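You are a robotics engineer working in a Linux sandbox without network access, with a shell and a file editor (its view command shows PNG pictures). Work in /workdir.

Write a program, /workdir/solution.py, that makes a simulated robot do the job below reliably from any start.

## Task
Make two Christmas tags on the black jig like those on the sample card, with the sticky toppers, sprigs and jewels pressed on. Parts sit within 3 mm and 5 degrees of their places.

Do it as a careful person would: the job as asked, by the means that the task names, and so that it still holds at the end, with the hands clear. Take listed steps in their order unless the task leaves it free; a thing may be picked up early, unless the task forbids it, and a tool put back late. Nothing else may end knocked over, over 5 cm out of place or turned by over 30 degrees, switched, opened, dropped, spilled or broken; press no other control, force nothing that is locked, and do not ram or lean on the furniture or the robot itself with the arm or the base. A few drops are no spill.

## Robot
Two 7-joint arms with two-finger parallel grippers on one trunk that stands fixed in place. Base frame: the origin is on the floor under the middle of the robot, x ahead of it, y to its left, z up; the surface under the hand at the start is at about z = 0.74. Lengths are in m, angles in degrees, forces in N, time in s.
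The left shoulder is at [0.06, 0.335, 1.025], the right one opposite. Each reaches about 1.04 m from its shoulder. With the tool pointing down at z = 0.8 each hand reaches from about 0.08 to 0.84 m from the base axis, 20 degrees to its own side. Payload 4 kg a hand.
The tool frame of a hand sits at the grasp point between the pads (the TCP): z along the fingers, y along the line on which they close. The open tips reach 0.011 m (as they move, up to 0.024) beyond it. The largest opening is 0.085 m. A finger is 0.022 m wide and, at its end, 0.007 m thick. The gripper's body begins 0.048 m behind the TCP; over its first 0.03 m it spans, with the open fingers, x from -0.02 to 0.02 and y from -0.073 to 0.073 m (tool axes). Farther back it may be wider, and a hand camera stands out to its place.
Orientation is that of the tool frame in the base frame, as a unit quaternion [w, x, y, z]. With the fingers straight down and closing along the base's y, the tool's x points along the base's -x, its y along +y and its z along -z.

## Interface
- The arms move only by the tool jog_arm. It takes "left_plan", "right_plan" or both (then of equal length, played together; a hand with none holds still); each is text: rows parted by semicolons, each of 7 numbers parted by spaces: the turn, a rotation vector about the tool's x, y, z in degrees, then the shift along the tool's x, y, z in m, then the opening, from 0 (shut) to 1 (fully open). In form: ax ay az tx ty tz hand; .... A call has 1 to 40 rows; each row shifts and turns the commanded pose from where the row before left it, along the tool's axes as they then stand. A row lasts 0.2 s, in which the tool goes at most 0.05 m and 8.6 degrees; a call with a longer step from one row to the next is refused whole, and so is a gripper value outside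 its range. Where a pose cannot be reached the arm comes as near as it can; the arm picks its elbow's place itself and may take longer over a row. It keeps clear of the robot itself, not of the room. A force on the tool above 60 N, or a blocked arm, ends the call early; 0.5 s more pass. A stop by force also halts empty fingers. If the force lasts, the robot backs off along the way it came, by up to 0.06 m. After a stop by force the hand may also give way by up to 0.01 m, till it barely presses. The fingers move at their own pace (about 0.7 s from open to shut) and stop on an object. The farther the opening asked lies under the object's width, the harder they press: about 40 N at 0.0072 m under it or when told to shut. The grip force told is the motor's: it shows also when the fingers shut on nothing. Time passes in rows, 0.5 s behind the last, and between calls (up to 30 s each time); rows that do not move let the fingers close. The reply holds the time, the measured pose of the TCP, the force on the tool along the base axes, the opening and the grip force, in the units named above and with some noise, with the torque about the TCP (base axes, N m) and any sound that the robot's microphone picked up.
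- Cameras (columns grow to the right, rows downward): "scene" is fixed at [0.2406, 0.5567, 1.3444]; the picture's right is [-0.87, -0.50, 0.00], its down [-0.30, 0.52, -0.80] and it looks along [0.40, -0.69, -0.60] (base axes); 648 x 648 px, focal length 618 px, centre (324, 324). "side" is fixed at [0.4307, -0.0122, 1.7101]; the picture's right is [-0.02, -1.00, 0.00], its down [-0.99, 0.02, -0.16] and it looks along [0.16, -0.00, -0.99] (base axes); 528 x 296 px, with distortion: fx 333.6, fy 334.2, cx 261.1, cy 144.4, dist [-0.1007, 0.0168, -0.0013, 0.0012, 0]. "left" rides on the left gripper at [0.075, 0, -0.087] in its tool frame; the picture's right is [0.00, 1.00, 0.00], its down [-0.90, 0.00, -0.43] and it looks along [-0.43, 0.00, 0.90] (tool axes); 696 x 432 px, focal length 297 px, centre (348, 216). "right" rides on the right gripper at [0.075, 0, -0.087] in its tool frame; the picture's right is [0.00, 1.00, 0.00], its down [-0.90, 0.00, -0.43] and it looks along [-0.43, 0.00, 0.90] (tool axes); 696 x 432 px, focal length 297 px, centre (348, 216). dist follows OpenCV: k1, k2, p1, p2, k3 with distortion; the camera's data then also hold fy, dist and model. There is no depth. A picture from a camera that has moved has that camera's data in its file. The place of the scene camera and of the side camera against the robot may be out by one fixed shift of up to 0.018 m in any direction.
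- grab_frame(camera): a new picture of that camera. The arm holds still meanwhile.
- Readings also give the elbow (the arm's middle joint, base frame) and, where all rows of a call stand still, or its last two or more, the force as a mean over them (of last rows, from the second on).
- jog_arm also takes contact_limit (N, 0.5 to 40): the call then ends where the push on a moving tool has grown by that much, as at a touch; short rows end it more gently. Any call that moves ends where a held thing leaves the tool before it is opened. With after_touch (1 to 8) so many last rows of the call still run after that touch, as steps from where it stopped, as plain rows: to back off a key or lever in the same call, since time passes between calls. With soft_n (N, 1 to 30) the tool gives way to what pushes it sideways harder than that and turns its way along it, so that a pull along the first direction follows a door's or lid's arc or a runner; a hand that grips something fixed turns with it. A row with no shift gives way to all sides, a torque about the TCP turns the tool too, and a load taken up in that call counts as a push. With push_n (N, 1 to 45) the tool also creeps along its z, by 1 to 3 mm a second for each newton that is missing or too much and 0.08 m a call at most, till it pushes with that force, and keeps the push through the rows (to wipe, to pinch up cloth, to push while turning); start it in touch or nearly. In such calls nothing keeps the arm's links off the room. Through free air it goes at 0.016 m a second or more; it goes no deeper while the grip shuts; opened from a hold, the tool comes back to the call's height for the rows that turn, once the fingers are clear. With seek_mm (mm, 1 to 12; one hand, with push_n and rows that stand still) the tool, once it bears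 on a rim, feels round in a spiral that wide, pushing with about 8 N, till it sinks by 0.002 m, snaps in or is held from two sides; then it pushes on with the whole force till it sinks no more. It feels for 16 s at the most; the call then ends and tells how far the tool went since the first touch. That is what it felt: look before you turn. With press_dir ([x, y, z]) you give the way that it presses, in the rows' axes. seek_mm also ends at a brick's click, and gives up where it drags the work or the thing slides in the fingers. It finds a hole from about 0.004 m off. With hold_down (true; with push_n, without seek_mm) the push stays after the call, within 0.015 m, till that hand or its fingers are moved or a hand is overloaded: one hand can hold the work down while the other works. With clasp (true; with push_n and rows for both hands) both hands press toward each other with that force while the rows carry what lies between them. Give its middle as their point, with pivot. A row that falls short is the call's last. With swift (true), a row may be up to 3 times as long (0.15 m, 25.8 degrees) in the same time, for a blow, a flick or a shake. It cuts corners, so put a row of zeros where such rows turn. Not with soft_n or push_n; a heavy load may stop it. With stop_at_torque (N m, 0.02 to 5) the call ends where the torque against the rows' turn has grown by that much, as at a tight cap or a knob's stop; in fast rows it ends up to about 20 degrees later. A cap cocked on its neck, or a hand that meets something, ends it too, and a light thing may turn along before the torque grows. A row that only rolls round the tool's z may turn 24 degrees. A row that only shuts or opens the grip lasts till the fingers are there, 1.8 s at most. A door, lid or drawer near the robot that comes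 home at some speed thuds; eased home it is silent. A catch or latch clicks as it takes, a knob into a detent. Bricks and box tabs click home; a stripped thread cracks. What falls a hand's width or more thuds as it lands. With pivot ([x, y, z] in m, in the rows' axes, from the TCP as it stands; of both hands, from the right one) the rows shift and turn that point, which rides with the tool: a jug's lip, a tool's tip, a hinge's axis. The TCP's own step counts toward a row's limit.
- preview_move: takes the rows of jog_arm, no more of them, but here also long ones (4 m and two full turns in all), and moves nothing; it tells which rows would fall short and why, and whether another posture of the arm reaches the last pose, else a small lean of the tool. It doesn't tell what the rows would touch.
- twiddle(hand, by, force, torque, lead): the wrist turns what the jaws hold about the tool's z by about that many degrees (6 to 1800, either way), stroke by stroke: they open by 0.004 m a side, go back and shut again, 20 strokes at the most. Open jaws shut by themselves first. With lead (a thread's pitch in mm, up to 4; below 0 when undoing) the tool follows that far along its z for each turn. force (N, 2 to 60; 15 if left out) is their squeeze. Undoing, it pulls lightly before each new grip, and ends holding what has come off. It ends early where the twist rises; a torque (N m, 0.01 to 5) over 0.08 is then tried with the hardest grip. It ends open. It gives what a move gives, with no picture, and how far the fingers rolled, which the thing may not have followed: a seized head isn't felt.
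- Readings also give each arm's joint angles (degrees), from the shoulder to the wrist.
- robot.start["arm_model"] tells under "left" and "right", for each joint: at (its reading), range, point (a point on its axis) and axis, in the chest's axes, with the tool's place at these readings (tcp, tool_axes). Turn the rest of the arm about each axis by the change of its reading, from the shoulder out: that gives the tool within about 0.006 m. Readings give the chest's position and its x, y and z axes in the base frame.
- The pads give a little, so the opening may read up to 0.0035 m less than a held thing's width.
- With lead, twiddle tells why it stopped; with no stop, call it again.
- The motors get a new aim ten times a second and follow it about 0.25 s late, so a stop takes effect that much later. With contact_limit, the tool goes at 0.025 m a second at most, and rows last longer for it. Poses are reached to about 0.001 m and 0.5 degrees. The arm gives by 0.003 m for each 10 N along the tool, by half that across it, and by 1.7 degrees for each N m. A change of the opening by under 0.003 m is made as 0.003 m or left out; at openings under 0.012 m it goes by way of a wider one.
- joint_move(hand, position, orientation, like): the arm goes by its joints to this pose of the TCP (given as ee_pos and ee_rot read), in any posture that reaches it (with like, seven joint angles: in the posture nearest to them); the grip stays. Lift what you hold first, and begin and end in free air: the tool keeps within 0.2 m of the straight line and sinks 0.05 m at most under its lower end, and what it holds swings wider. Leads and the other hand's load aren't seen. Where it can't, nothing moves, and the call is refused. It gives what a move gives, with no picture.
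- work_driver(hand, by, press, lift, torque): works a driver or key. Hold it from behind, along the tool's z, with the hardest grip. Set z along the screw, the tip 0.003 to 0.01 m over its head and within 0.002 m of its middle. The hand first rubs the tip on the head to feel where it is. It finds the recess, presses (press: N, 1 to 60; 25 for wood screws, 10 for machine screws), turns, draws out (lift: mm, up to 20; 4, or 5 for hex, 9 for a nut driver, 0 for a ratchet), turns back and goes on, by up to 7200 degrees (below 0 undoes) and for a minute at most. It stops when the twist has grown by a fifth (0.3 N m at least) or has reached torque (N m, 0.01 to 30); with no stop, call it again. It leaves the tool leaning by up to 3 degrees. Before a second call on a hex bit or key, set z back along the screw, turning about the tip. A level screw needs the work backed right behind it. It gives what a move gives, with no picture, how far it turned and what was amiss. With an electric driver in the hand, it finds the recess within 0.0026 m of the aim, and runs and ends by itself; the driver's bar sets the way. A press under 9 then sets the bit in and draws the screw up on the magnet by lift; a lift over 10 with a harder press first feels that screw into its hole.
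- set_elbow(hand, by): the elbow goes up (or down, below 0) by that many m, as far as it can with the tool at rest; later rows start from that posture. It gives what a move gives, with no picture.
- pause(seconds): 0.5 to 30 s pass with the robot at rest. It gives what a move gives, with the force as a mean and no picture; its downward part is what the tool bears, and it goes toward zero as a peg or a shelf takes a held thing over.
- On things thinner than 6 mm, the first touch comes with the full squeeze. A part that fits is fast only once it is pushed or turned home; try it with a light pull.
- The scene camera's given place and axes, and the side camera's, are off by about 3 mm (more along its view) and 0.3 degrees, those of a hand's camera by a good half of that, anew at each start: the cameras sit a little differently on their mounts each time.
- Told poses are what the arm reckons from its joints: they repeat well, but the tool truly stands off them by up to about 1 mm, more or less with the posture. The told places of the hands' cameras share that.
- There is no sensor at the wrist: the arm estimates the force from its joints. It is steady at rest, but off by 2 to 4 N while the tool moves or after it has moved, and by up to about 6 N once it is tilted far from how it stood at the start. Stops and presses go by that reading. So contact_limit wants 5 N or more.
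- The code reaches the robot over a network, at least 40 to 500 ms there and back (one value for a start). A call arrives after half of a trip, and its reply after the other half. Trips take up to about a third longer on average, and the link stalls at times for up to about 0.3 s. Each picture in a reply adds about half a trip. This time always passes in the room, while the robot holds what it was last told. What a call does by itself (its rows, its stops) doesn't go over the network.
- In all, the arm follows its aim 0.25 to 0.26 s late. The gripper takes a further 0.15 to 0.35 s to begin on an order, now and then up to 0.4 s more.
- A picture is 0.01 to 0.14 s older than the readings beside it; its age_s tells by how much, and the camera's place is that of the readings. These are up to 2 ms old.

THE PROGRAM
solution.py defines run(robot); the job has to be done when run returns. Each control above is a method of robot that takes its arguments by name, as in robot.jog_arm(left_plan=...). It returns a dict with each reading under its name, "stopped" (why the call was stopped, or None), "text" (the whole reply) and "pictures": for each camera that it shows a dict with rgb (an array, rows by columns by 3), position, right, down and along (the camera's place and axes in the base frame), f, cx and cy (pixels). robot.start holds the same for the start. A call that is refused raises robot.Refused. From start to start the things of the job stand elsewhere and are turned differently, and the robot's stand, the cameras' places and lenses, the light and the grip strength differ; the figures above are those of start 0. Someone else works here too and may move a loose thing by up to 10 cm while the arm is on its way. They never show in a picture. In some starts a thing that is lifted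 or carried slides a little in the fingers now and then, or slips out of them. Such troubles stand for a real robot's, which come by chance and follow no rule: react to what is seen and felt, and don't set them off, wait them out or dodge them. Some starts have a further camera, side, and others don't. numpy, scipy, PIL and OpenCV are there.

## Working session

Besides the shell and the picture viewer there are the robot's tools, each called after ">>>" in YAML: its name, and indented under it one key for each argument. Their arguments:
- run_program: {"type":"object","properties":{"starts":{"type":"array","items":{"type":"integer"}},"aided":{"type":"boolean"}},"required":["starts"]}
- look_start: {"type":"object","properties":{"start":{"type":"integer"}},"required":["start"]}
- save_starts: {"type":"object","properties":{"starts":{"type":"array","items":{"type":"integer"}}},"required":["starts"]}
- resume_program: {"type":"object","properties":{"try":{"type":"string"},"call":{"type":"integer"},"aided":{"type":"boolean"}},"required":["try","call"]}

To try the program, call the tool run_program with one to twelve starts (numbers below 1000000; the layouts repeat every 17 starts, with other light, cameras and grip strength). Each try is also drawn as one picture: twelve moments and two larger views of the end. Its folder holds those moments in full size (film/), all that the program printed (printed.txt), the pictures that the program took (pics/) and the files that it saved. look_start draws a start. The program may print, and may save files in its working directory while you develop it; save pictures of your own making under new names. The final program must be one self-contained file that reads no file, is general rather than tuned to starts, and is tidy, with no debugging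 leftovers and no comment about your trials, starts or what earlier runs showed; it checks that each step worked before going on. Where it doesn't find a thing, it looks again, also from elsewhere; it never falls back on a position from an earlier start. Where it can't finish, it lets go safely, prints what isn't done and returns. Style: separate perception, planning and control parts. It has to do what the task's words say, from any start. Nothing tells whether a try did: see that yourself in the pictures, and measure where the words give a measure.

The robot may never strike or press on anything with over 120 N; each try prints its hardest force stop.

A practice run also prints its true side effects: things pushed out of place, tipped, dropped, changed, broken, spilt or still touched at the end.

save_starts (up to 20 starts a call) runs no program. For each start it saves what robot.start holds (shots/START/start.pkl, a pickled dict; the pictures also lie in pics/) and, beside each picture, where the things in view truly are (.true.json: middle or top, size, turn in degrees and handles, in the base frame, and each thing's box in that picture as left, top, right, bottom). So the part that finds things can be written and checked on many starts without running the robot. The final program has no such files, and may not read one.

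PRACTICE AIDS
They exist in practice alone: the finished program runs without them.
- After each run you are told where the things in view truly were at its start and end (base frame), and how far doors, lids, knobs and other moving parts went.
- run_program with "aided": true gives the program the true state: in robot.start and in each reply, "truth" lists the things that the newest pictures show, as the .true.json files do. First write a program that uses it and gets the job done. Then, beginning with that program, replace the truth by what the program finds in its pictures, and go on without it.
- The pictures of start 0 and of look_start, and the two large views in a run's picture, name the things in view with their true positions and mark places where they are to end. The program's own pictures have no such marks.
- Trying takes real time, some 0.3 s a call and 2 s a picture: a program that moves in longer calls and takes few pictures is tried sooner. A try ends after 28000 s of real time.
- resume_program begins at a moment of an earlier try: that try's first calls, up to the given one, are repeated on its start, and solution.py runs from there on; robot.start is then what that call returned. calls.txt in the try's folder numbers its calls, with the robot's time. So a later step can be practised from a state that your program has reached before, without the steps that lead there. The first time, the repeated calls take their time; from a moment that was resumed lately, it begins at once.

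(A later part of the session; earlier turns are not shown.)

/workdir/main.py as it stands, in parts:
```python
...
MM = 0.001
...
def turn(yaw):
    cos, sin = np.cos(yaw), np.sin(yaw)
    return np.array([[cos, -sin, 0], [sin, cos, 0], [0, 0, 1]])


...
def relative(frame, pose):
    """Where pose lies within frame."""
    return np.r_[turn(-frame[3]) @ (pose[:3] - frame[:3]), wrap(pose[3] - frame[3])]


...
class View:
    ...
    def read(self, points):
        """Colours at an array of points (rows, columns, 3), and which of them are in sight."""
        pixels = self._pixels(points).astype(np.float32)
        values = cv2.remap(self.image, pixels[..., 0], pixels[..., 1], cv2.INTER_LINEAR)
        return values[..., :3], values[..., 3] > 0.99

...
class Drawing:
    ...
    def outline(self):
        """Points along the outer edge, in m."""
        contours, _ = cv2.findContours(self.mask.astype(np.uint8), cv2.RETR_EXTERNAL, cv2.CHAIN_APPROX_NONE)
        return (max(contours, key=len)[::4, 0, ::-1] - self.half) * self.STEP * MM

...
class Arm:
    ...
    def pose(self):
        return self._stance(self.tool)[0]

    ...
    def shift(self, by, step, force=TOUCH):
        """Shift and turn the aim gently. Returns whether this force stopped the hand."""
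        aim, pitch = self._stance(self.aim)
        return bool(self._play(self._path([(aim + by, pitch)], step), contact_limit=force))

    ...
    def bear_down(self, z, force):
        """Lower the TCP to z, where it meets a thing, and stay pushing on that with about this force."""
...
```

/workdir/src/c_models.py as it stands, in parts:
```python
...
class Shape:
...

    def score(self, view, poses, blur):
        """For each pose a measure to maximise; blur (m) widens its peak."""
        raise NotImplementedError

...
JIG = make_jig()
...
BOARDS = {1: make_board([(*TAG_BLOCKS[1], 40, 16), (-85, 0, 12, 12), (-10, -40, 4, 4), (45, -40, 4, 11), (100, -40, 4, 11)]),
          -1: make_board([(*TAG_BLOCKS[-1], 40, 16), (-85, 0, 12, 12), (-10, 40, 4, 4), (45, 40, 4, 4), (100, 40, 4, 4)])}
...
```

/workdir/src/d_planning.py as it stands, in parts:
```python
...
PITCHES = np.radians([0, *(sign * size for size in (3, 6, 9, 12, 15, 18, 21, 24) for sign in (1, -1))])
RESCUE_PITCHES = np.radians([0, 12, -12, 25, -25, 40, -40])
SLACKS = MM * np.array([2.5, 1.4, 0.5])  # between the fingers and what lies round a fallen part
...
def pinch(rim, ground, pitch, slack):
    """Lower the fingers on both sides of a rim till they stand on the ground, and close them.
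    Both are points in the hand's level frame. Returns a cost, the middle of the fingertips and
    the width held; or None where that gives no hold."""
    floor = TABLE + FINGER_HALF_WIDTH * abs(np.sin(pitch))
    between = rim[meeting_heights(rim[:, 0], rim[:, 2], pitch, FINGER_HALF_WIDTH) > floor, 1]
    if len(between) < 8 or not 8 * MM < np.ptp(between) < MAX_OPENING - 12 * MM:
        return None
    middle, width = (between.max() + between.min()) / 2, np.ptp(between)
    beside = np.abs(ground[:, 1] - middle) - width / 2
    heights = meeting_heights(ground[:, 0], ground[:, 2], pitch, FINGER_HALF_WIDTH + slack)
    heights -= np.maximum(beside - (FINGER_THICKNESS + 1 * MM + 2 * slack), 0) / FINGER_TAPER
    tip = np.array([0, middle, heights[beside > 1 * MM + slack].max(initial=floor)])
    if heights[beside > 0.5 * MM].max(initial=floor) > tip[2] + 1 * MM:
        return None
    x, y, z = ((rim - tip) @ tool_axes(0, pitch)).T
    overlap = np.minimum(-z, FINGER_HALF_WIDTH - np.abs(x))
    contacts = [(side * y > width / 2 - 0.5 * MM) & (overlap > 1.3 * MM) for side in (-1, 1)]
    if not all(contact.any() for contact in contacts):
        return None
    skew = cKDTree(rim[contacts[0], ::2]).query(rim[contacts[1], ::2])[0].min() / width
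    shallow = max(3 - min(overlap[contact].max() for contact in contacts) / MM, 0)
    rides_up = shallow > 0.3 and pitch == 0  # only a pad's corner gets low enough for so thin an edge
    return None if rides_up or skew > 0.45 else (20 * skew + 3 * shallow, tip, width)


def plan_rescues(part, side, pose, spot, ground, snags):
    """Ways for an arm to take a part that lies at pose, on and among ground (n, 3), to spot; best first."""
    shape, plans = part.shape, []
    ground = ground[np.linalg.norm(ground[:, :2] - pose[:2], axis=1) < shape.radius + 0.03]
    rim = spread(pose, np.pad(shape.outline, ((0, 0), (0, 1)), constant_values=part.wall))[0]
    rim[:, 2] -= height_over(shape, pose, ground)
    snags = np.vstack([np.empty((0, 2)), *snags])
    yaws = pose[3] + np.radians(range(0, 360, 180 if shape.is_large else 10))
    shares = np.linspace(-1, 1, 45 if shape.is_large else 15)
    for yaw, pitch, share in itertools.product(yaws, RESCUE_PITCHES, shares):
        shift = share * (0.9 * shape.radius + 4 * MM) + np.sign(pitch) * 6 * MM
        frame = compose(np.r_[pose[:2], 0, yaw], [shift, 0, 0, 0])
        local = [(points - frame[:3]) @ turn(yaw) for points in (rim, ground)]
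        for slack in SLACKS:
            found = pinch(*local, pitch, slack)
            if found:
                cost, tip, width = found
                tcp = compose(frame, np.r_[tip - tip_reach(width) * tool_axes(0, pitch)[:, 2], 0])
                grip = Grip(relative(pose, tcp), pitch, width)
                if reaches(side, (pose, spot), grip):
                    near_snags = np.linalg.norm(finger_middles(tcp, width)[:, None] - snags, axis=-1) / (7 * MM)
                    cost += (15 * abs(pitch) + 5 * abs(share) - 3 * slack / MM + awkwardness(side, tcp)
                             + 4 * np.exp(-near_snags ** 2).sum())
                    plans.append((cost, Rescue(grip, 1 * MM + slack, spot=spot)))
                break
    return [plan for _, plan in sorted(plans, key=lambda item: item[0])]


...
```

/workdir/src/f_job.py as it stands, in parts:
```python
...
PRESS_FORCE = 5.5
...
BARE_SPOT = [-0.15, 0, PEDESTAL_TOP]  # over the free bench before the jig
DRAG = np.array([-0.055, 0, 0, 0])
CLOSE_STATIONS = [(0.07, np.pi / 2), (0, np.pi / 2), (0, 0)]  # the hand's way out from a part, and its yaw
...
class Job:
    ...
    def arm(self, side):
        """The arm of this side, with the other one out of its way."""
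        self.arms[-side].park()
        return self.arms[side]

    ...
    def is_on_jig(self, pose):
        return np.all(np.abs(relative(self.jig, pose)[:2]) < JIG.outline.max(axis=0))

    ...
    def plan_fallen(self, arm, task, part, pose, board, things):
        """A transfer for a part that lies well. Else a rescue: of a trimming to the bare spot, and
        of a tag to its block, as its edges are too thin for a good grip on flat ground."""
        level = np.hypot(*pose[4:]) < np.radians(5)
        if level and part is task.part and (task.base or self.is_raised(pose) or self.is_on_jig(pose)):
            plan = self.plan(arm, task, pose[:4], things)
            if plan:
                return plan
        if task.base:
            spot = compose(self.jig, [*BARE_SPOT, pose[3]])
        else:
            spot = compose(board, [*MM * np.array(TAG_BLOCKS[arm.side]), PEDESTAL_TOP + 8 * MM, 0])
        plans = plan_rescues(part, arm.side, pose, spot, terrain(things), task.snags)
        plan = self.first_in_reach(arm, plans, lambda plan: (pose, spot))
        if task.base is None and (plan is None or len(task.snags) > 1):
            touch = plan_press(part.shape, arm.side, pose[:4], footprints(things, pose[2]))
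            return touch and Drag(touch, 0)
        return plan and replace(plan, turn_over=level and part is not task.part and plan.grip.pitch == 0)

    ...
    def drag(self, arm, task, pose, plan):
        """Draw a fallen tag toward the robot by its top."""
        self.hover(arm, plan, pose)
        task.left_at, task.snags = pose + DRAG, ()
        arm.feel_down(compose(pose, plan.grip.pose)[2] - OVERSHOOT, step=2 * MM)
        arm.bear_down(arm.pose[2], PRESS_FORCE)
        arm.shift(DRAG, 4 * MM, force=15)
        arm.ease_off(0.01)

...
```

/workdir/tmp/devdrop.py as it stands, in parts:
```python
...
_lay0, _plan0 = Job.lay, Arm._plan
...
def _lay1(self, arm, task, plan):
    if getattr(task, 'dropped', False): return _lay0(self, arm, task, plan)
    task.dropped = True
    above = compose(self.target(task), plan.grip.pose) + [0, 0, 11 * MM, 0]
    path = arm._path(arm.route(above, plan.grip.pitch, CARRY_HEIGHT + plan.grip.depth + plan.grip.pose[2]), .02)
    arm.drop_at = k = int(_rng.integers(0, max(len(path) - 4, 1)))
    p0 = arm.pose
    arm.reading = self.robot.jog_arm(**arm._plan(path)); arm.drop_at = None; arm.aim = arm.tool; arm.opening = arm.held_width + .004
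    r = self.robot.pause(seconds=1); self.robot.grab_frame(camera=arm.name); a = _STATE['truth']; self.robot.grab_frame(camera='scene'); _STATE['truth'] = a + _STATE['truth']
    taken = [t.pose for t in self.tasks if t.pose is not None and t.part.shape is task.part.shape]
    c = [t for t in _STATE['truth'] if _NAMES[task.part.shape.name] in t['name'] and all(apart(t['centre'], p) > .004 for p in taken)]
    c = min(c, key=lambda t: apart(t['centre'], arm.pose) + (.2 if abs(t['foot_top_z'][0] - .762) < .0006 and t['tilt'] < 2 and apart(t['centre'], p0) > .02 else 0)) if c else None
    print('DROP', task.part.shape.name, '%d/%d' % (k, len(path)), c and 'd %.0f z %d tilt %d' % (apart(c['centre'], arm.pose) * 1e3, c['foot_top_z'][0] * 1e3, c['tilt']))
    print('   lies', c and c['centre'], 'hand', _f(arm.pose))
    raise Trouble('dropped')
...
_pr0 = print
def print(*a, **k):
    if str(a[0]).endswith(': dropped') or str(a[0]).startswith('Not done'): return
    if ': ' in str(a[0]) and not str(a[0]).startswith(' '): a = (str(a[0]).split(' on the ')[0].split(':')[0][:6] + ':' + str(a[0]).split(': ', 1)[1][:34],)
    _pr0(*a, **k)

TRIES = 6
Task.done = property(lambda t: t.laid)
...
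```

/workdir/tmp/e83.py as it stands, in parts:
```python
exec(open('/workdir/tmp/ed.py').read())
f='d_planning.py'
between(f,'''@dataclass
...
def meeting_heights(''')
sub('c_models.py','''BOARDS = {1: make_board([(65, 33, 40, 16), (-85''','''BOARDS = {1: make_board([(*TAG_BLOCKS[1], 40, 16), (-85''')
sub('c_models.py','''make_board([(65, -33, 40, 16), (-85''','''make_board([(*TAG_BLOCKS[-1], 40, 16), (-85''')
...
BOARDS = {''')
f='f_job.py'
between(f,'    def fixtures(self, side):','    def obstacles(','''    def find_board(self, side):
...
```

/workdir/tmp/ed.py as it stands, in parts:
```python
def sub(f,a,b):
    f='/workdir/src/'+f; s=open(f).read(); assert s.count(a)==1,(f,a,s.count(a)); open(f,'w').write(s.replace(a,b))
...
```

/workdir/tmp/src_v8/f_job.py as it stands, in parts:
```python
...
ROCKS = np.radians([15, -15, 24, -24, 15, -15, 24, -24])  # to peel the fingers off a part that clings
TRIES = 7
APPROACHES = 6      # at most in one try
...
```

>>> resume_program:
  try: "066_start30"
  call: 200
  aided: true

```text
start 30: the program ran to its end; ended at 1511 s after 386 calls; force stops 0; side effects: none; picture: runs/069_start30/film.png
truly, at the start (base frame, m): thick rainbow tag middle [0.748, 0.144, 0.763], turned -92.0 degrees; white joy topper middle [0.597, 0.115, 0.765], turned -92.0 degrees; fir sprig middle [0.781, 0.071, 0.765], turned -92.0 degrees; berry sprig middle [0.726, 0.072, 0.765], turned -92.0 degrees; silver jewel middle [0.671, 0.073, 0.765], turned -92.0 degrees; thick burgundy tag middle [0.707, -0.312, 0.763], turned -92.0 degrees; gold joy topper middle [0.558, -0.274, 0.765], turned -92.0 degrees; gold jewel middle [0.744, -0.241, 0.765], turned -92.0 degrees; gold jewel middle [0.689, -0.239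, 0.765], turned -92.0 degrees; gold jewel middle [0.634, -0.237, 0.765], turned -92.0 degrees; red album page middle [0.659, 0.28, 0.757], turned -90.0 degrees; burgundy trimmings board middle [0.643, -0.277, 0.751], turned -92.0 degrees; rainbow trimmings board middle [0.682, 0.113, 0.751], turned -92.0 degrees; letter s block middle [0.645, -0.39, 0.752], turned -85.0 degrees; gold album cover middle [0.745, 0.28, 0.757], turned -90.0 degrees; page rest middle [0.745, 0.28, 0.748], turned -90.0 degrees
truly, at the end (base frame, m): thick rainbow tag middle [0.676, -0.031, 0.757], turned -90.0 degrees; white joy topper middle [0.597, 0.115, 0.765], turned -92.0 degrees; fir sprig middle [0.78, 0.071, 0.765], turned -92.0 degrees; berry sprig middle [0.725, 0.072, 0.765], turned -92.0 degrees; silver jewel middle [0.67, 0.073, 0.765], turned -92.0 degrees; thick burgundy tag middle [0.675, -0.118, 0.757], turned -90.0 degrees; gold joy topper middle [0.508, -0.276, 0.765], turned -92.0 degrees; gold jewel middle [0.694, -0.243, 0.765], turned -92.0 degrees; gold jewel middle [0.652, -0.289, 0.757], turned 110.0 degrees; gold jewel middle [0.584, -0.239, 0.765], turned -92.0 degrees; burgundy trimmings board middle [0.592, -0.279, 0.751], turned -92.0 degrees; letter s block middle [0.645, -0.39, 0.752], turned -85.0 degrees; letter r block middle [0.645, -0.455, 0.752], turned -88.0 degrees; red album page middle [0.659, 0.28, 0.757], turned -90.0 degrees; letter x block middle [0.725, -0.39, 0.752], turned -93.0 degrees; red wedge middle [0.725, -0.455, 0.75], turned -90.0 degrees
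board (643.3 -277.4 740.0 -2.0)
burgundy tag: the fingers did not close on it
board (643.0 -277.3 740.0 -2.0)
burgundy tag: the fingers did not close on it
board (643.4 -276.7 740.0 -2.1)
burgundy tag: it had to be drawn out first
board (592.0 -277.2 740.0 -1.7)
burgundy tag: the fingers did not close on it
board (592.7 -275.6 740.0 -1.3)
burgundy tag: it had to be set straight first
board (592.9 -275.1 740.0 -1.2)
board (681.6 112.4 740.0 -1.6)
rainbow tag: it had to be drawn out first
board (681.7 112.7 740.0 -1.6)
rainbow tag: it had to be drawn out first
board (681.9 112.5 740.0 -1.6)
rainbow tag: it had to be drawn out first
board (681.7 112.8 740.0 -1.6)
rainbow tag: it had to be drawn out first
board (682.0 113.1 740.0 -1.6)
rainbow tag: it had to be set straight first
board (681.4 112.8 740.0 -1.6)
Both tags are made.
```

```bash
cd /workdir && grep -v "^      track\|^calib\|^sample\|^board\|inspect\|held v" runs/069_start30/dev.txt | cut -c1-175 | head -80; grep -n "G \[5[0-9]\|G \[-5[0-9]\|G \[.*, -\?5[0-9]\.[0-9], " runs/069_start30/log.txt | cut -c1-150
```

```text
== burgundy tag LAY 3 (675.6 -118.2 756.0 0.1) t 625.3 cpu 1 call 2
      locate v8 Tinted (704.0 -286.1 758.7 -1.9) tilt 1 -11 q 0.85 0.84 0.79 side True TRUE 704 -285 z754 yaw -2 tilt 12
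   examine v9 (705.5 -285.9 751.0 -1.4) -> Rescue (704.0 -286.1 758.7 -1.9) grip (-50.4 0.5 14.9 0.0) pitch 0 clear -4.7 w 57.0 gap 3.5 
      touch (to 767.6) (653.9 -283.7 771.9 -2.1) [0.4, 0.2, 0.3]
   grasp False call 35 want 57.0 got 64.3 force 0.1 at (655.4 -284.5 779.5 -1.7)
burgundy tag: the fingers did not close on it
== burgundy tag LAY 4 (675.6 -118.2 756.0 0.1) t 704.2 cpu 24 call 36
      locate v17 Tinted (705.6 -280.0 757.7 -1.6) tilt 1 -9 q 0.84 0.87 0.84 side True TRUE 705 -279 z754 yaw -2 tilt 10
   examine v18 (707.3 -279.7 751.0 -1.5) -> Rescue (705.6 -280.0 757.7 -1.6) grip (-53.1 0.4 15.9 0.0) pitch 0 clear -3.7 w 57.3 gap 3.5 
      touch (to 767.5) (653.4 -277.6 771.8 -1.9) [0.7, 0.2, 1.8]
   grasp False call 66 want 57.3 got 64.8 force 0.2 at (654.9 -280.0 779.6 -2.1)
burgundy tag: the fingers did not close on it
== burgundy tag LAY 5 (675.6 -118.2 756.0 0.1) t 775.3 cpu 47 call 67
      locate v26 Tinted (706.9 -275.8 757.3 -2.2) tilt 1 -9 q 0.84 0.84 0.86 side True TRUE 707 -275 z754 yaw -2 tilt 9
   examine v27 (708.1 -275.7 751.0 -2.1) -> Drag (706.9 -275.8 757.3 -2.2) grip (0.0 0.0 26.0 0.0) pitch 0 clear 2.0 w 0.0 gap 0.0 
      touch (to 777.3) (706.3 -276.1 785.3 -2.3) [-1.8, -0.8, 1.8]
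   press F [1.5 0.3 4.2] calls 1 dz -0.4 (706.1 -276.1 784.9 -2.3) pitch -0 w 0.0 call 92
burgundy tag: it had to be drawn out first
== burgundy tag LAY 6 (675.6 -118.2 756.0 0.1) t 844.7 cpu 69 call 95
      locate v35 Tinted (653.8 -275.7 757.4 -1.7) tilt 1 -8 q 0.81 0.90 0.85 side True TRUE 654 -275 z754 yaw -2 tilt 9
   examine v36 (655.2 -275.7 751.0 -1.6) -> Rescue (653.8 -275.7 757.4 -1.7) grip (-50.4 0.3 16.1 0.0) pitch 0 clear -3.4 w 57.4 gap 3.5 
      touch (to 767.5) (603.6 -274.8 771.9 -1.5) [-1.6, -0.1, 0.3]
      STOP call 123 t=912.4 [0.6047, -0.2731, 0.7772] stopped in row 1 (right hand): the held thing left the tool; the commanded pose is now the measured 
   grasp False call 125 want 57.4 got 64.8 force 0.0 at (604.9 -274.0 779.4 -1.7)
burgundy tag: the fingers did not close on it
== burgundy tag LAY 7 (675.6 -118.2 756.0 0.1) t 916.9 cpu 92 call 126
      locate v44 Tinted (655.4 -270.7 756.9 -2.2) tilt 0 -8 q 0.84 0.79 0.86 side True TRUE 655 -270 z754 yaw -2 tilt 9
   examine v45 (656.9 -270.5 751.0 -2.1) -> Rescue (655.4 -270.7 756.9 -2.2) grip (-49.7 0.3 18.8 0.0) pitch -12 clear -2.5 w 57.4 gap 3.5 
      touch (to 769.8) (605.2 -268.4 773.8 -2.4) [-2.2, 0.0, -0.2]
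   grasp True call 152 want 57.4 got 57.6 force 16.1 at (605.9 -268.1 775.3 -2.4)
   seized clear -3.0 pitch -12
      touch (to 755.3) (607.5 -308.9 782.0 -1.4) [-0.7, -0.6, -0.5]
burgundy tag: it had to be set straight first
== burgundy tag LAY 8 (675.6 -118.2 756.0 0.1) t 992.1 cpu 114 call 159
      locate v53 Tinted (656.8 -311.0 760.8 -1.7) tilt 0 1 q 0.82 0.91 0.87 side True TRUE 657 -310 z762 yaw -1 tilt 0
   examine v54 (656.7 -310.7 762.0 -1.4) -> Transfer (656.8 -311.0 760.8 -1.7) grip (0.0 0.0 13.4 0.0) pitch 0 clear -6.0 w 58.0 gap 3.5 
   grasp True call 186 want 58.0 got 57.6 force 17.1 at (656.3 -311.5 773.8 -1.6)
   seized clear -6.4 pitch 0
      touch (to 763.0) (676.1 -118.0 767.8 0.3) [-0.1, 0.4, 0.6]
== rainbow tag LAY 3 (675.4 -32.2 756.0 0.1) t 1061.2 cpu 131 call 196
      locate v65 Tinted (705.6 29.7 758.8 -3.6) tilt -2 18 q 0.94 0.97 0.96 side True TRUE 705 30 z748 yaw -4 tilt 20
   examine v66 (706.1 30.8 751.0 -4.4) -> Drag (705.6 29.7 758.8 -3.6) grip (9.7 0.0 26.5 0.0) pitch 3 clear 2.0 w 0.0 gap 0.0 
      touch (to 779.4) (716.9 29.9 786.0 -3.7) [1.3, 0.0, 2.2]
   press F [-0.7  0.4  5. ] calls 2 dz -1.0 (716.8 30.0 785.0 -3.7) pitch 3 w 0.0 call 223
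rainbow tag: it had to be drawn out first
== rainbow tag LAY 4 (675.4 -32.2 756.0 0.1) t 1142.7 cpu 156 call 226
      locate v74 Tinted (696.5 29.6 752.7 -10.7) tilt -0 6 q 0.95 0.98 0.97 side True TRUE 696 30 z748 yaw -11 tilt 6
   examine v75 (686.9 31.0 762.0 -10.4) -> Drag (696.5 29.6 752.7 -10.7) grip (0.0 0.0 26.0 15.0) pitch 0 clear 2.0 w 0.0 gap 0.0 
      touch (to 772.7) (696.6 29.8 778.5 4.1) [0.8, 0.9, 1.2]
   press F [-1.2 -0.6  4.6] calls 1 dz -0.4 (696.4 28.9 778.1 4.5) pitch 0 w 0.0 call 250
rainbow tag: it had to be drawn out first
== rainbow tag LAY 5 (675.4 -32.2 756.0 0.1) t 1207.1 cpu 173 call 253
      locate v83 Tinted (650.0 29.3 752.4 -10.1) tilt -0 6 q 0.97 0.97 0.98 side True TRUE 650 30 z748 yaw -10 tilt 6
   examine v84 (650.3 29.6 751.0 -10.0) -> Drag (650.0 29.3 752.4 -10.1) grip (0.0 0.0 26.0 15.0) pitch 0 clear 2.0 w 0.0 gap 0.0 
      touch (to 772.4) (650.6 29.0 778.2 4.7) [1.0, 1.2, 2.2]
   press F [ 1.1 -1.5  4.7] calls 2 dz -0.3 (650.6 29.2 777.9 5.3) pitch 0 w 0.0 call 278
rainbow tag: it had to be drawn out first
== rainbow tag LAY 6 (675.4 -32.2 756.0 0.1) t 1279.8 cpu 197 call 281
      locate v92 Tinted (624.4 32.5 752.6 -7.7) tilt -0 6 q 0.95 0.97 0.97 side True TRUE 624 33 z748 yaw -8 tilt 7
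   examine v93 (625.0 32.8 751.0 -7.6) -> Drag (624.4 32.5 752.6 -7.7) grip (0.0 0.0 26.0 15.0) pitch 0 clear 2.0 w 0.0 gap 0.0 
      touch (to 772.6) (625.3 32.6 778.3 7.3) [-0.3, 0.1, 2.0]
   press F [0.4 1.4 5.1] calls 1 dz -0.3 (625.2 32.8 778.0 7.5) pitch -0 w 0.0 call 305
rainbow tag: it had to be drawn out first
== rainbow tag LAY 7 (675.4 -32.2 756.0 0.1) t 1351.7 cpu 221 call 308
      locate v101 Tinted (593.7 34.6 752.0 -4.4) tilt -0 7 q 0.98 0.98 0.99 side True TRUE 593 35 z748 yaw -4 tilt 7
   examine v102 (594.2 34.9 751.0 -4.5) -> Rescue (593.7 34.6 752.0 -4.4) grip (-58.4 -0.2 7.4 0.0) pitch 0 clear -12.0 w 57.6 gap 1.5 
      touch (to 753.5) (535.6 38.8 759.2 -4.4) [-0.5, 0.0, 1.5]
   grasp True call 336 want 57.6 got 57.1 force 20.7 at (535.9 39.2 760.2 -4.2)
   seized clear -11.3 pitch 0
      touch (to 753.6) (690.3 145.5 773.8 -1.3) [0.0, 0.6, 1.5]
rainbow tag: it had to be set straight first
== rainbow tag LAY 8 (675.4 -32.2 756.0 0.1) t 1429.7 cpu 244 call 340
      locate v110 Tinted (748.2 143.9 762.2 -1.3) tilt -0 -0 q 0.83 0.98 0.99 side True TRUE 748 144 z762 yaw -1 tilt 0
   examine v111 (747.9 144.1 762.0 -1.2) -> Transfer (748.2 143.9 762.2 -1.3) grip (-1.0 0.0 13.9 0.0) pitch 3 clear -6.0 w 58.0 gap 3.5 
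   grasp True call 366 want 58.0 got 57.6 force 16.8 at (746.8 144.0 776.4 -1.6)
   seized clear -5.7 pitch 3
      touch (to 764.2) (674.3 -31.4 772.3 -0.7) [-1.2, -2.0, 2.1]
      touch (to 764.2) (675.1 -31.0 772.4 0.1) [-0.2, 1.1, 1.4]
Both tags are made.
61:93 840.8 right 14 G [54.9, -2.2, 0.0] [0.6518, -0.2762, 0.7849] F [2.2, 1.5, 6.9] w 0.0 26.0 
150:224 1138.6 left 14 G [54.8, -3.5, -2.8] [0.6603, 0.0312, 0.78] F [0.8, -0.4, -0.9] w 0.0 29.8 
168:251 1203.0 left 14 G [54.9, 4.0, -0.1] [0.6434, 0.0299, 0.778] F [3.3, -0.1, 6.3] w 0.0 35.0 
187:279 1275.5 left 14 G [54.8, 4.5, -0.2] [0.598, 0.0289, 0.7776] F [4.7, -0.2, 6.2] w 0.0 34.6 
205:306 1347.6 left 14 G [54.5, 7.0, 0.3] [0.5704, 0.0321, 0.7777] F [2.8, -0.8, 4.0] w 0.0 32.1 
```

```bash
cd /workdir && cat > tmp/e84.py <<'E'
exec(open('/workdir/tmp/ed.py').read())
f='d_planning.py'
sub(f,'''    rides_up = shallow > 0.3 and pitch == 0  # only a pad's corner gets low enough for so thin an edge
    return None if rides_up or skew > 0.45 else (20 * skew + 3 * shallow, tip, width)
''','''    return (20 * skew + (3 if pitch else 6) * shallow, tip, width) if skew < 0.45 else None
''')
sub(f,'''    for yaw, pitch, share in itertools.product(yaws, RESCUE_PITCHES, shares):''','''    pitches = RESCUE_PITCHES[part.wall < 3 * MM:]  # only a pad's corner gets low enough for a thin edge
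    for yaw, pitch, share in itertools.product(yaws, pitches, shares):''')
sub(f,'[0, 12, -12, 25, -25, 40, -40]','[0, 14, -14, 25, -25, 40, -40]')
sub('c_models.py','''    def score(self, view, poses, blur):
        """For each pose a measure''','''    def spans(self, pose, point):
        """Whether point lies over the rectangle round the thing at pose."""
        return np.all(np.abs((point[:3] - pose[:3]) @ turn(pose[3]))[:2] < self.outline.max(axis=0))

    def score(self, view, poses, blur):
        """For each pose a measure''')
f='f_job.py'
sub(f,'''        return np.all(np.abs(relative(self.jig, pose)[:2]) < JIG.outline.max(axis=0))''','''        return JIG.spans(self.jig, pose)''')
sub(f,'''        if task.base is None and (plan is None or len(task.snags) > 1):
''','''        may_drag = task.base is None and not BOARDS[arm.side].spans(board, pose)  # the board would slide along
        if may_drag and (plan is None or task.snags):
''')
sub(f,'[-0.055, 0, 0, 0]','[-0.075, 0, 0, 0]')
sub(f,'arm.bear_down(arm.pose[2], PRESS_FORCE)\n        arm.shift(DRAG','arm.bear_down(arm.pose[2], 4)\n        arm.shift(DRAG')
sub(f,'task.left_at, task.snags = pose + DRAG, ()','task.left_at, task.snags = pose + DRAG / 2, ()')
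s=open('/workdir/tmp/drop.py').read()
s=s.replace("if getattr(task, 'dropped', False): return _lay0(self, arm, task, plan)\n    task.dropped = True","if getattr(task, 'dropped', 0) >= (TRIM_DROPS if task.base else TAG_DROPS): return _lay0(self, arm, task, plan)\n    task.dropped = getattr(task, 'dropped', 0) + 1; task.failures = 0")
s=s.replace("TRIES = 6","TRIES = 7")
s=s.replace("_pr0(*a, **k)","if not str(a[0]).startswith('board'): _pr0(*a, **k)")
open('/workdir/tmp/drop.py','w').write(s)
E
./py tmp/e84.py && cat > mkdrop.sh <<'E'
#!/bin/bash
cd /workdir; (cat dev.py tmp/drop.py; echo "TAG_DROPS, TRIM_DROPS = $1, $2"; [ "$2" = 0 ] && echo "_nt = Job.next_task
Job.next_task = lambda s: (lambda t: t if t and not t.base else None)(_nt(s))") > tmp/devdrop.py; ./build.sh tmp/devdrop.py; ./py -c "import solution"
E
chmod +x mkdrop.sh; ./mkdrop.sh 0 1
```

```text
(no output)
```

>>> run_program:
  starts: [27,30]
  aided: true

```text
start 27: the program ran to its end; ended at 3047 s after 1277 calls; force stops 0; side effects: none; picture: runs/070_start27/film.png
truly, at the start (base frame, m): thick rainbow tag middle [0.739, 0.29, 0.763], turned -90.0 degrees; white joy topper middle [0.589, 0.258, 0.765], turned -90.0 degrees; fir sprig middle [0.774, 0.218, 0.765], turned -90.0 degrees; berry sprig middle [0.719, 0.217, 0.765], turned -90.0 degrees; silver jewel middle [0.664, 0.217, 0.765], turned -90.0 degrees; thick burgundy tag middle [0.713, -0.172, 0.763], turned -99.0 degrees; gold joy topper middle [0.57, -0.117, 0.765], turned -99.0 degrees; gold jewel middle [0.759, -0.105, 0.765], turned -99.0 degrees; gold jewel middle [0.705, -0.097, 0.765], turned -99.0 degrees; gold jewel middle [0.65, -0.088, 0.765], turned -99.0 degrees; red album page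 middle [0.559, 0.43, 0.757], turned -90.0 degrees; gold album cover middle [0.645, 0.43, 0.757], turned -90.0 degrees; page rest middle [0.645, 0.43, 0.748], turned -90.0 degrees; type holder middle [0.605, -0.43, 0.748], turned -90.0 degrees; rainbow trimmings board middle [0.674, 0.257, 0.751], turned -90.0 degrees; blue album page middle [0.731, 0.43, 0.757], turned -90.0 degrees
truly, at the end (base frame, m): thick rainbow tag middle [0.575, 0.118, 0.757], turned -89.0 degrees; white joy topper middle [0.571, 0.118, 0.76], turned -89.0 degrees; fir sprig middle [0.606, 0.122, 0.76], turned -81.0 degrees; berry sprig middle [0.534, 0.126, 0.761], turned -89.0 degrees; silver jewel middle [0.545, 0.099, 0.761], turned -155.0 degrees; thick burgundy tag middle [0.576, 0.032, 0.757], turned -90.0 degrees; gold joy topper middle [0.571, 0.032, 0.76], turned -90.0 degrees; gold jewel middle [0.534, 0.038, 0.761], turned -78.0 degrees; gold jewel middle [0.423, 0.073, 0.745], turned 2.0 degrees; gold jewel middle [0.432, 0.075, 0.743], turned -103.0 degrees; red album page middle [0.56, 0.43, 0.757], turned -90.0 degrees; letter r block middle [0.545, -0.305, 0.752], turned -88.0 degrees; letter s block middle [0.545, -0.24, 0.752], turned -85.0 degrees; type holder middle [0.605, -0.43, 0.748], turned -90.0 degrees; red wedge middle [0.625, -0.305, 0.75], turned -90.0 degrees; gold album cover middle [0.646, 0.431, 0.757], turned -90.0 degrees
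DROP gold topper 3/10 d 58 z 754 tilt 0
gold t:the fingers met something on the w
gold t:it had to be set straight first
DROP berry sprig 8/13 d 69 z 740 tilt 17
berry :it had to be set straight first
DROP fir sprig 5/12 d 59 z 740 tilt 4
fir sp:it had to be set straight first
DROP white topper 2/10 d 67 z 754 tilt 13
white :the fingers met something on the w
white :it had to be set straight first
DROP gold jewel 0/11 d 39 z 740 tilt 180
gold j:the other hand could not take it
gold j:it had to be set straight first
DROP gold jewel 0/12 d 73 z 754 tilt 180
gold j:the other hand could not take it
gold j:the fingers met something on the w
gold j:the fingers met something on the w
gold j:the fingers met something on the w
gold j:the fingers met something on the w
gold j:the fingers met something on the w
gold j:the fingers met something on the w
gold j:the fingers met something on the w
gold j:the fingers met something on the w
gold j:the fingers met something on the w
gold j:the fingers met something on the w
gold j:the fingers met something on the w
gold j:the fingers met something on the w
DROP silver jewel 9/16 d 38 z 758 tilt 0
END t 3047.2 cpu 624 call 1277
RESULT burgun 0, gold t 3, gold j 3, gold j 7 LOST, gold j 7 LOST, rainbo 0, berry  2, fir sp 2, white  3, silver 1

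start 30: the program ran to its end; ended at 2396 s after 1191 calls; force stops 0; side effects: none; picture: runs/070_start30/film.png
truly, at the start (base frame, m): thick rainbow tag middle [0.748, 0.144, 0.763], turned -92.0 degrees; white joy topper middle [0.597, 0.115, 0.765], turned -92.0 degrees; fir sprig middle [0.781, 0.071, 0.765], turned -92.0 degrees; berry sprig middle [0.726, 0.072, 0.765], turned -92.0 degrees; silver jewel middle [0.671, 0.073, 0.765], turned -92.0 degrees; thick burgundy tag middle [0.707, -0.312, 0.763], turned -92.0 degrees; gold joy topper middle [0.558, -0.274, 0.765], turned -92.0 degrees; gold jewel middle [0.744, -0.241, 0.765], turned -92.0 degrees; gold jewel middle [0.689, -0.239, 0.765], turned -92.0 degrees; gold jewel middle [0.634, -0.237, 0.765], turned -92.0 degrees; red album page middle [0.659, 0.28, 0.757], turned -90.0 degrees; burgundy trimmings board middle [0.643, -0.277, 0.751], turned -92.0 degrees; rainbow trimmings board middle [0.682, 0.113, 0.751], turned -92.0 degrees; letter s block middle [0.645, -0.39, 0.752], turned -85.0 degrees; gold album cover middle [0.745, 0.28, 0.757], turned -90.0 degrees; page rest middle [0.745, 0.28, 0.748], turned -90.0 degrees
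truly, at the end (base frame, m): thick rainbow tag middle [0.675, -0.031, 0.757], turned -90.0 degrees; white joy topper middle [0.672, -0.032, 0.761], turned -90.0 degrees; fir sprig middle [0.705, -0.028, 0.76], turned -82.0 degrees; berry sprig middle [0.634, -0.022, 0.761], turned -90.0 degrees; silver jewel middle [0.65, -0.018, 0.766], turned -5.0 degrees; thick burgundy tag middle [0.676, -0.118, 0.757], turned -90.0 degrees; gold joy topper middle [0.672, -0.117, 0.76], turned -89.0 degrees; gold jewel middle [0.635, -0.112, 0.761], turned -92.0 degrees; gold jewel middle [0.667, -0.185, 0.743], turned -109.0 degrees; gold jewel middle [0.627, -0.188, 0.743], turned 60.0 degrees; letter s block middle [0.645, -0.39, 0.752], turned -85.0 degrees; letter r block middle [0.645, -0.455, 0.752], turned -88.0 degrees; burgundy trimmings board middle [0.643, -0.279, 0.751], turned -92.0 degrees; red album page middle [0.66, 0.28, 0.757], turned -90.0 degrees; letter x block middle [0.725, -0.39, 0.752], turned -93.0 degrees; red wedge middle [0.725, -0.455, 0.75], turned -90.0 degrees
DROP gold topper 1/12 d 51 z 752 tilt 14
gold t:it had to be set straight first
DROP berry sprig 2/9 d 64 z 754 tilt 0
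DROP fir sprig 1/9 d 41 z 754 tilt 0
fir sp:it is not in its place
DROP white topper 4/11 d 50 z 738 tilt 25
white :it had to be set straight first
DROP gold jewel 1/9 d 23 z 740 tilt 0
DROP gold jewel 3/8 d 54 z 740 tilt 0
gold j:the fingers met something on the w
gold j:the fingers met something on the w
gold j:the fingers met something on the w
gold j:the fingers met something on the w
gold j:the fingers met something on the w
gold j:the fingers met something on the w
gold j:the fingers met something on the w
gold j:the fingers met something on the w
gold j:the fingers met something on the w
gold j:the fingers met something on the w
gold j:the fingers met something on the w
gold j:the fingers met something on the w
gold j:the fingers met something on the w
DROP silver jewel 10/16 d 23 z 763 tilt 0
silver:it was not found within reach
silver:it was not found within reach
END t 2395.9 cpu 663 call 1191
RESULT burgun 0, gold t 2, gold j 1, gold j 7 LOST, gold j 7 LOST, rainbo 0, berry  1, fir sp 2, white  2, silver 7 LOST
```

```bash
cd /workdir; awk '/DROP gold jewel/{p=1} p' runs/070_start27/dev.txt | grep -v "^      track\|^calib\|^sample\|^board\|inspect\|held v" | cut -c1-170 | head -64
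```

```text
DROP gold jewel 0/11 d 39 z 740 tilt 180
   lies [0.652, -0.056, 0.743] hand (614.0 -46.7 800.6 20.0)
== gold jewel on the burgundy tag LAY 1 (535.1 37.9 758.0 -0.1) t 1346.7 cpu 322 call 553
      locate v149 Jewel (652.1 -56.8 743.5 0.0) tilt 0 0 q 0.88 0.84 0.48 side False TRUE 652 -56 z740 yaw 231 tilt 180
      locate v149 JewelBack (651.9 -56.8 737.7 0.0) tilt 0 0 q 0.95 0.97 1.00 side True TRUE 652 -56 z740 yaw 231 tilt 180
   examine v150 (653.9 -57.2 740.0 -9.9) -> Rescue (651.9 -56.8 737.7 0.0) grip (1.6 9.3 26.5 -100.0) pitch 0 clear 2.3 w 11.9 gap 3.5 FLIP
      touch (to 758.2) (653.4 -47.0 764.4 -99.7) [-0.8, -1.2, 3.3]
   grasp True call 579 want 11.9 got 12.2 force 19.2 at (653.2 -46.9 764.7 -99.7)
   seized clear 2.8 pitch 0
      STOP call 585 t=1429.3 [0.438, 0.0452, 0.9858] stopped in row 1 (left hand): the held thing left the tool; the commanded pose is now the measured o
   grasp False call 586 want 11.9 got 18.6 force 0.0 at (438.1 45.2 986.0 90.4)
gold j:the other hand could not take it
      touch (to 758.2) (426.4 83.8 764.4 -100.0) [1.6, 0.6, 2.6]
== gold jewel on the burgundy tag LAY 2 (535.4 38.1 758.0 0.1) t 1458.6 cpu 330 call 597
      locate v158 Jewel (425.2 73.1 741.7 0.0) tilt 0 0 q 0.86 0.78 0.45 side False TRUE 425 73 z740 yaw -77 tilt 180
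      locate v158 JewelBack (425.4 73.4 737.1 0.0) tilt 0 0 q 1.00 0.89 0.86 side True TRUE 425 73 z740 yaw -77 tilt 180
   examine v159 (425.4 73.6 740.0 -9.9) -> Rescue (425.4 73.4 737.1 0.0) grip (0.0 0.0 27.1 0.0) pitch 0 clear 2.9 w 11.8 gap 3.5 FLIP
      touch (to 758.2) (425.2 73.9 764.3 0.1) [-0.6, -1.5, 1.7]
   grasp True call 623 want 11.8 got 11.8 force 16.5 at (425.1 73.5 764.6 0.1)
   seized clear 3.3 pitch 0
   grasp True call 632 want 11.9 got 11.8 force 16.6 at (449.9 43.0 986.0 89.9)
      touch (to 760.1) (425.2 74.5 767.2 0.1) [-0.1, -0.1, 2.7]
gold j:it had to be set straight first
== gold jewel on the burgundy tag LAY 3 (535.4 38.1 758.0 0.1) t 1578.3 cpu 339 call 644
      locate v167 Jewel (432.0 74.9 737.3 0.0) tilt 0 0 q 0.52 0.48 0.50 side True TRUE 432 75 z740 yaw -13 tilt 0
      locate v167 JewelBack (432.2 75.1 735.2 0.0) tilt 0 0 q 0.08 0.09 0.11 side False TRUE 432 75 z740 yaw -13 tilt 0
   examine v167 (432.2 73.7 740.0 -9.9) -> None
      locate v172 Jewel (761.9 -106.7 761.1 0.0) tilt 0 0 q 0.94 0.69 0.75 side True TRUE 761 -106 z762 yaw -9 tilt 0
   examine v173 (762.1 -106.5 762.0 -9.9) -> Transfer (761.9 -106.7 761.1 0.0) grip (-2.4 -0.8 25.5 18.0) pitch 6 clear 0.3 w 11.9 gap 3.5 
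   grasp True call 689 want 11.9 got 12.2 force 16.7 at (759.5 -107.6 786.4 18.0)
   seized clear 0.0 pitch 6
      touch (to 777.3) (531.9 37.4 783.1 17.5) [1.2, -0.4, 2.0]
== gold jewel on the burgundy tag LAY 0 (547.1 14.6 758.0 0.0) t 1696.3 cpu 355 call 705
      tri (708.0 -97.7 760.8 -9.9) q ['0.89', '0.70']
   approach v179 (707.6 -97.4 762.0 -9.9) -> (707.4 -98.7 762.0 -9.9) grip (-1.8 -0.9 25.3 27.0) pitch 0 spin 0 off 0.0 gap 3.5 TRUE 707 -98 z762 yaw -9 tilt 0
   grasp True call 719 want 12.0 got 12.2 force 16.2 at (705.3 -99.5 787.8 16.8)
   seized clear 1.6 pitch 0
DROP gold jewel 0/12 d 73 z 754 tilt 180
   lies [0.723, -0.098, 0.757] hand (657.0 -65.9 802.9 20.0)
== gold jewel on the burgundy tag LAY 1 (547.1 14.6 758.0 0.0) t 1731.1 cpu 362 call 725
      locate v187 Jewel (723.6 -98.7 755.9 0.0) tilt 0 0 q 1.00 1.00 0.75 side False TRUE 723 -98 z754 yaw 62 tilt 180
      locate v187 JewelBack (723.5 -98.6 750.7 0.0) tilt 0 0 q 0.95 0.94 0.98 side True TRUE 723 -98 z754 yaw 62 tilt 180
   examine v188 (719.4 -97.9 762.0 -9.9) -> Rescue (723.5 -98.6 750.7 0.0) grip (0.0 0.0 27.5 0.0) pitch 0 clear 3.3 w 11.8 gap 3.5 FLIP
      touch (to 772.2) (723.3 -98.5 778.2 -0.3) [0.9, 1.3, 1.0]
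   grasp True call 751 want 11.8 got 12.2 force 19.5 at (723.2 -98.4 778.3 -0.3)
   seized clear 3.5 pitch 0
   grasp False call 763 want 11.9 got 18.6 force 0.0 at (450.7 43.1 986.7 90.4)
gold j:the other hand could not take it
      touch (to 758.2) (424.5 74.8 768.4 -0.5) [0.9, 1.6, 2.2]
== gold jewel on the burgundy tag LAY 2 (547.5 14.8 758.0 -0.0) t 1846.0 cpu 370 call 774
      locate v196 Jewel (423.4 73.1 741.5 0.0) tilt 0 0 q 0.55 0.25 0.59 side False TRUE 423 73 z737 yaw 92 tilt 128
      locate v196 JewelBack (423.2 72.5 735.8 0.0) tilt 0 0 q 0.45 0.19 0.80 side True TRUE 423 73 z737 yaw 92 tilt 128
   examine v196 (424.3 73.0 740.0 -9.9) -> None
      locate v207 Jewel (624.1 466.0 758.1 0.0) tilt 0 0 q 0.47 0.36 0.56 side False TRUE 432 75 z740 yaw -13 tilt 0
      locate v207 JewelBack (623.9 466.3 751.6 0.0) tilt 0 0 q 0.55 0.58 0.56 side True TRUE 432 75 z740 yaw -13 tilt 0
   examine v208 (624.1 467.4 751.0 -9.9) -> Rescue (623.9 466.3 751.6 0.0) grip (-0.0 0.0 12.6 20.0) pitch 0 clear -11.6 w 11.9 gap 3.5 FLIP
      touch (to 758.2) (623.7 467.0 783.0 19.9) [0.1, -0.1, 2.6]
gold j:the fingers met something on the w
== gold jewel on the burgundy tag LAY 3 (547.3 15.0 758.0 -0.0) t 2032.5 cpu 460 call 830
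      locate v216 Jewel (624.2 466.1 757.7 0.0) tilt 0 0 q 0.50 0.39 0.53 side False TRUE 432 75 z740 yaw -13 tilt 0
      locate v216 JewelBack (624.0 466.3 751.5 0.0) tilt 0 0 q 0.55 0.59 0.61 side True TRUE 432 75 z740 yaw -13 tilt 0
   examine v217 (622.3 465.9 762.0 -9.9) -> Rescue (624.0 466.3 751.5 0.0) grip (-0.0 0.0 12.7 80.0) pitch 0 clear -11.5 w 11.9 gap 3.5 FLIP
      touch (to 758.2) (625.6 465.9 782.9 80.1) [0.0, 0.1, 2.5]
gold j:the fingers met something on the w
```

```bash
cd /workdir && awk '/DROP gold jewel 3/{p=1} p' runs/070_start30/dev.txt | grep -v "^      track\|^calib\|^sample\|^board\|inspect\|held v" | cut -c1-170 | head -30; echo ...; awk '/DROP silver/{p=1} p' runs/070_start30/dev.txt | grep "locate\|lies" | cut -c1-150 | head -5; grep -h "^board" runs/070_start30/dev.txt | tail -1
```

```text
DROP gold jewel 3/8 d 54 z 740 tilt 0
   lies [0.627, -0.188, 0.743] hand (643.2 -136.4 800.7 8.6)
== gold jewel on the burgundy tag LAY 1 (647.6 -135.0 758.0 0.2) t 989.0 cpu 263 call 527
      locate v141 Jewel (627.1 -189.4 736.9 0.0) tilt 0 0 q 0.43 0.30 0.39 side True TRUE 627 -188 z740 yaw 150 tilt 0
      locate v141 JewelBack (626.8 -189.1 734.9 0.0) tilt 0 0 q 0.05 0.08 0.06 side False TRUE 627 -188 z740 yaw 150 tilt 0
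   examine v141 (626.2 -187.4 740.0 -3.1) -> None
      locate v146 Jewel (667.6 -185.2 737.1 0.0) tilt 0 0 q 0.44 0.39 0.44 side True TRUE 667 -185 z740 yaw -19 tilt 0
      locate v146 JewelBack (667.5 -185.0 735.5 0.0) tilt 0 0 q 0.04 0.08 0.09 side False TRUE 667 -185 z740 yaw -19 tilt 0
   examine v146 (665.6 -185.2 740.0 -3.1) -> None
      locate v155 Jewel (731.2 243.8 757.5 0.0) tilt 0 0 q 0.31 0.38 0.34 side True TRUE 635 -112 z758 yaw -2 tilt 0
      locate v155 JewelBack (730.8 243.2 752.1 0.0) tilt 0 0 q 0.10 0.14 0.14 side False TRUE 635 -112 z758 yaw -2 tilt 0
   examine v155 (735.3 263.1 762.0 -3.1) -> None
      locate v158 Jewel (723.6 316.9 758.2 0.0) tilt 0 0 q 0.48 0.38 0.50 side False TRUE 635 -112 z758 yaw -2 tilt 0
      locate v158 JewelBack (723.3 317.1 751.9 0.0) tilt 0 0 q 0.52 0.64 0.58 side True TRUE 635 -112 z758 yaw -2 tilt 0
   examine v159 (723.7 305.1 762.0 -3.1) -> Rescue (723.3 317.1 751.9 0.0) grip (0.0 0.0 12.3 0.0) pitch 0 clear -11.9 w 11.8 gap 3.5 FLIP
      touch (to 758.2) (723.5 316.8 782.9 -0.2) [0.6, 0.9, 1.2]
gold j:the fingers met something on the w
== gold jewel on the burgundy tag LAY 2 (647.5 -135.2 758.0 0.2) t 1169.0 cpu 344 call 599
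      locate v167 Jewel (724.0 316.9 758.0 0.0) tilt 0 0 q 0.47 0.36 0.47 side False TRUE 635 -112 z758 yaw -2 tilt 0
      locate v167 JewelBack (723.8 317.0 751.9 0.0) tilt 0 0 q 0.53 0.61 0.53 side True TRUE 635 -112 z758 yaw -2 tilt 0
   examine v167 (722.5 317.0 762.0 -3.1) -> None
      locate v170 Jewel (768.7 263.6 756.5 0.0) tilt 0 0 q 0.39 0.50 0.36 side False TRUE 635 -112 z758 yaw -2 tilt 0
      locate v170 JewelBack (768.3 278.2 753.0 0.0) tilt 0 0 q 0.52 0.52 0.58 side True TRUE 635 -112 z758 yaw -2 tilt 0
   examine v170 (769.6 263.8 751.0 -3.1) -> None
      locate v174 Jewel (768.7 263.4 756.5 0.0) tilt 0 0 q 0.38 0.50 0.28 side False TRUE 635 -112 z758 yaw -2 tilt 0
      locate v174 JewelBack (768.5 263.7 752.5 0.0) tilt 0 0 q 0.50 0.56 0.58 side True TRUE 635 -112 z758 yaw -2 tilt 0
   examine v175 (772.2 282.5 740.0 -3.1) -> Rescue (768.5 263.7 752.5 0.0) grip (0.0 0.0 11.7 0.0) pitch 0 clear -12.5 w 11.8 gap 3.5 FLIP
      touch (to 758.2) (768.3 263.4 782.7 0.1) [-0.7, 0.7, 0.9]
gold j:the fingers met something on the w
== gold jewel on the burgundy tag LAY 3 (647.0 -135.1 758.0 0.3) t 1257.0 cpu 355 call 651
...
   lies [0.65, -0.018, 0.766] hand (645.6 -41.0 800.7 118.2)
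      locate v299 Mirror (641.5 -8.0 759.8 0.0) tilt 0 0 q 0.07 0.19 0.06 side False TRUE 650 -18 z763 yaw 85 tilt 0
      locate v299 MirrorBack (674.4 8.8 742.5 0.0) tilt 0 0 q 0.03 0.10 0.06 side True TRUE 650 -18 z763 yaw 85 tilt 0
      locate v302 Mirror (662.7 -64.5 766.7 0.0) tilt 0 0 q 0.03 0.11 0.05 side False TRUE 650 -18 z763 yaw 85 tilt 0
      locate v302 MirrorBack False TRUE 650 -18 z763 yaw 85 tilt 0
```

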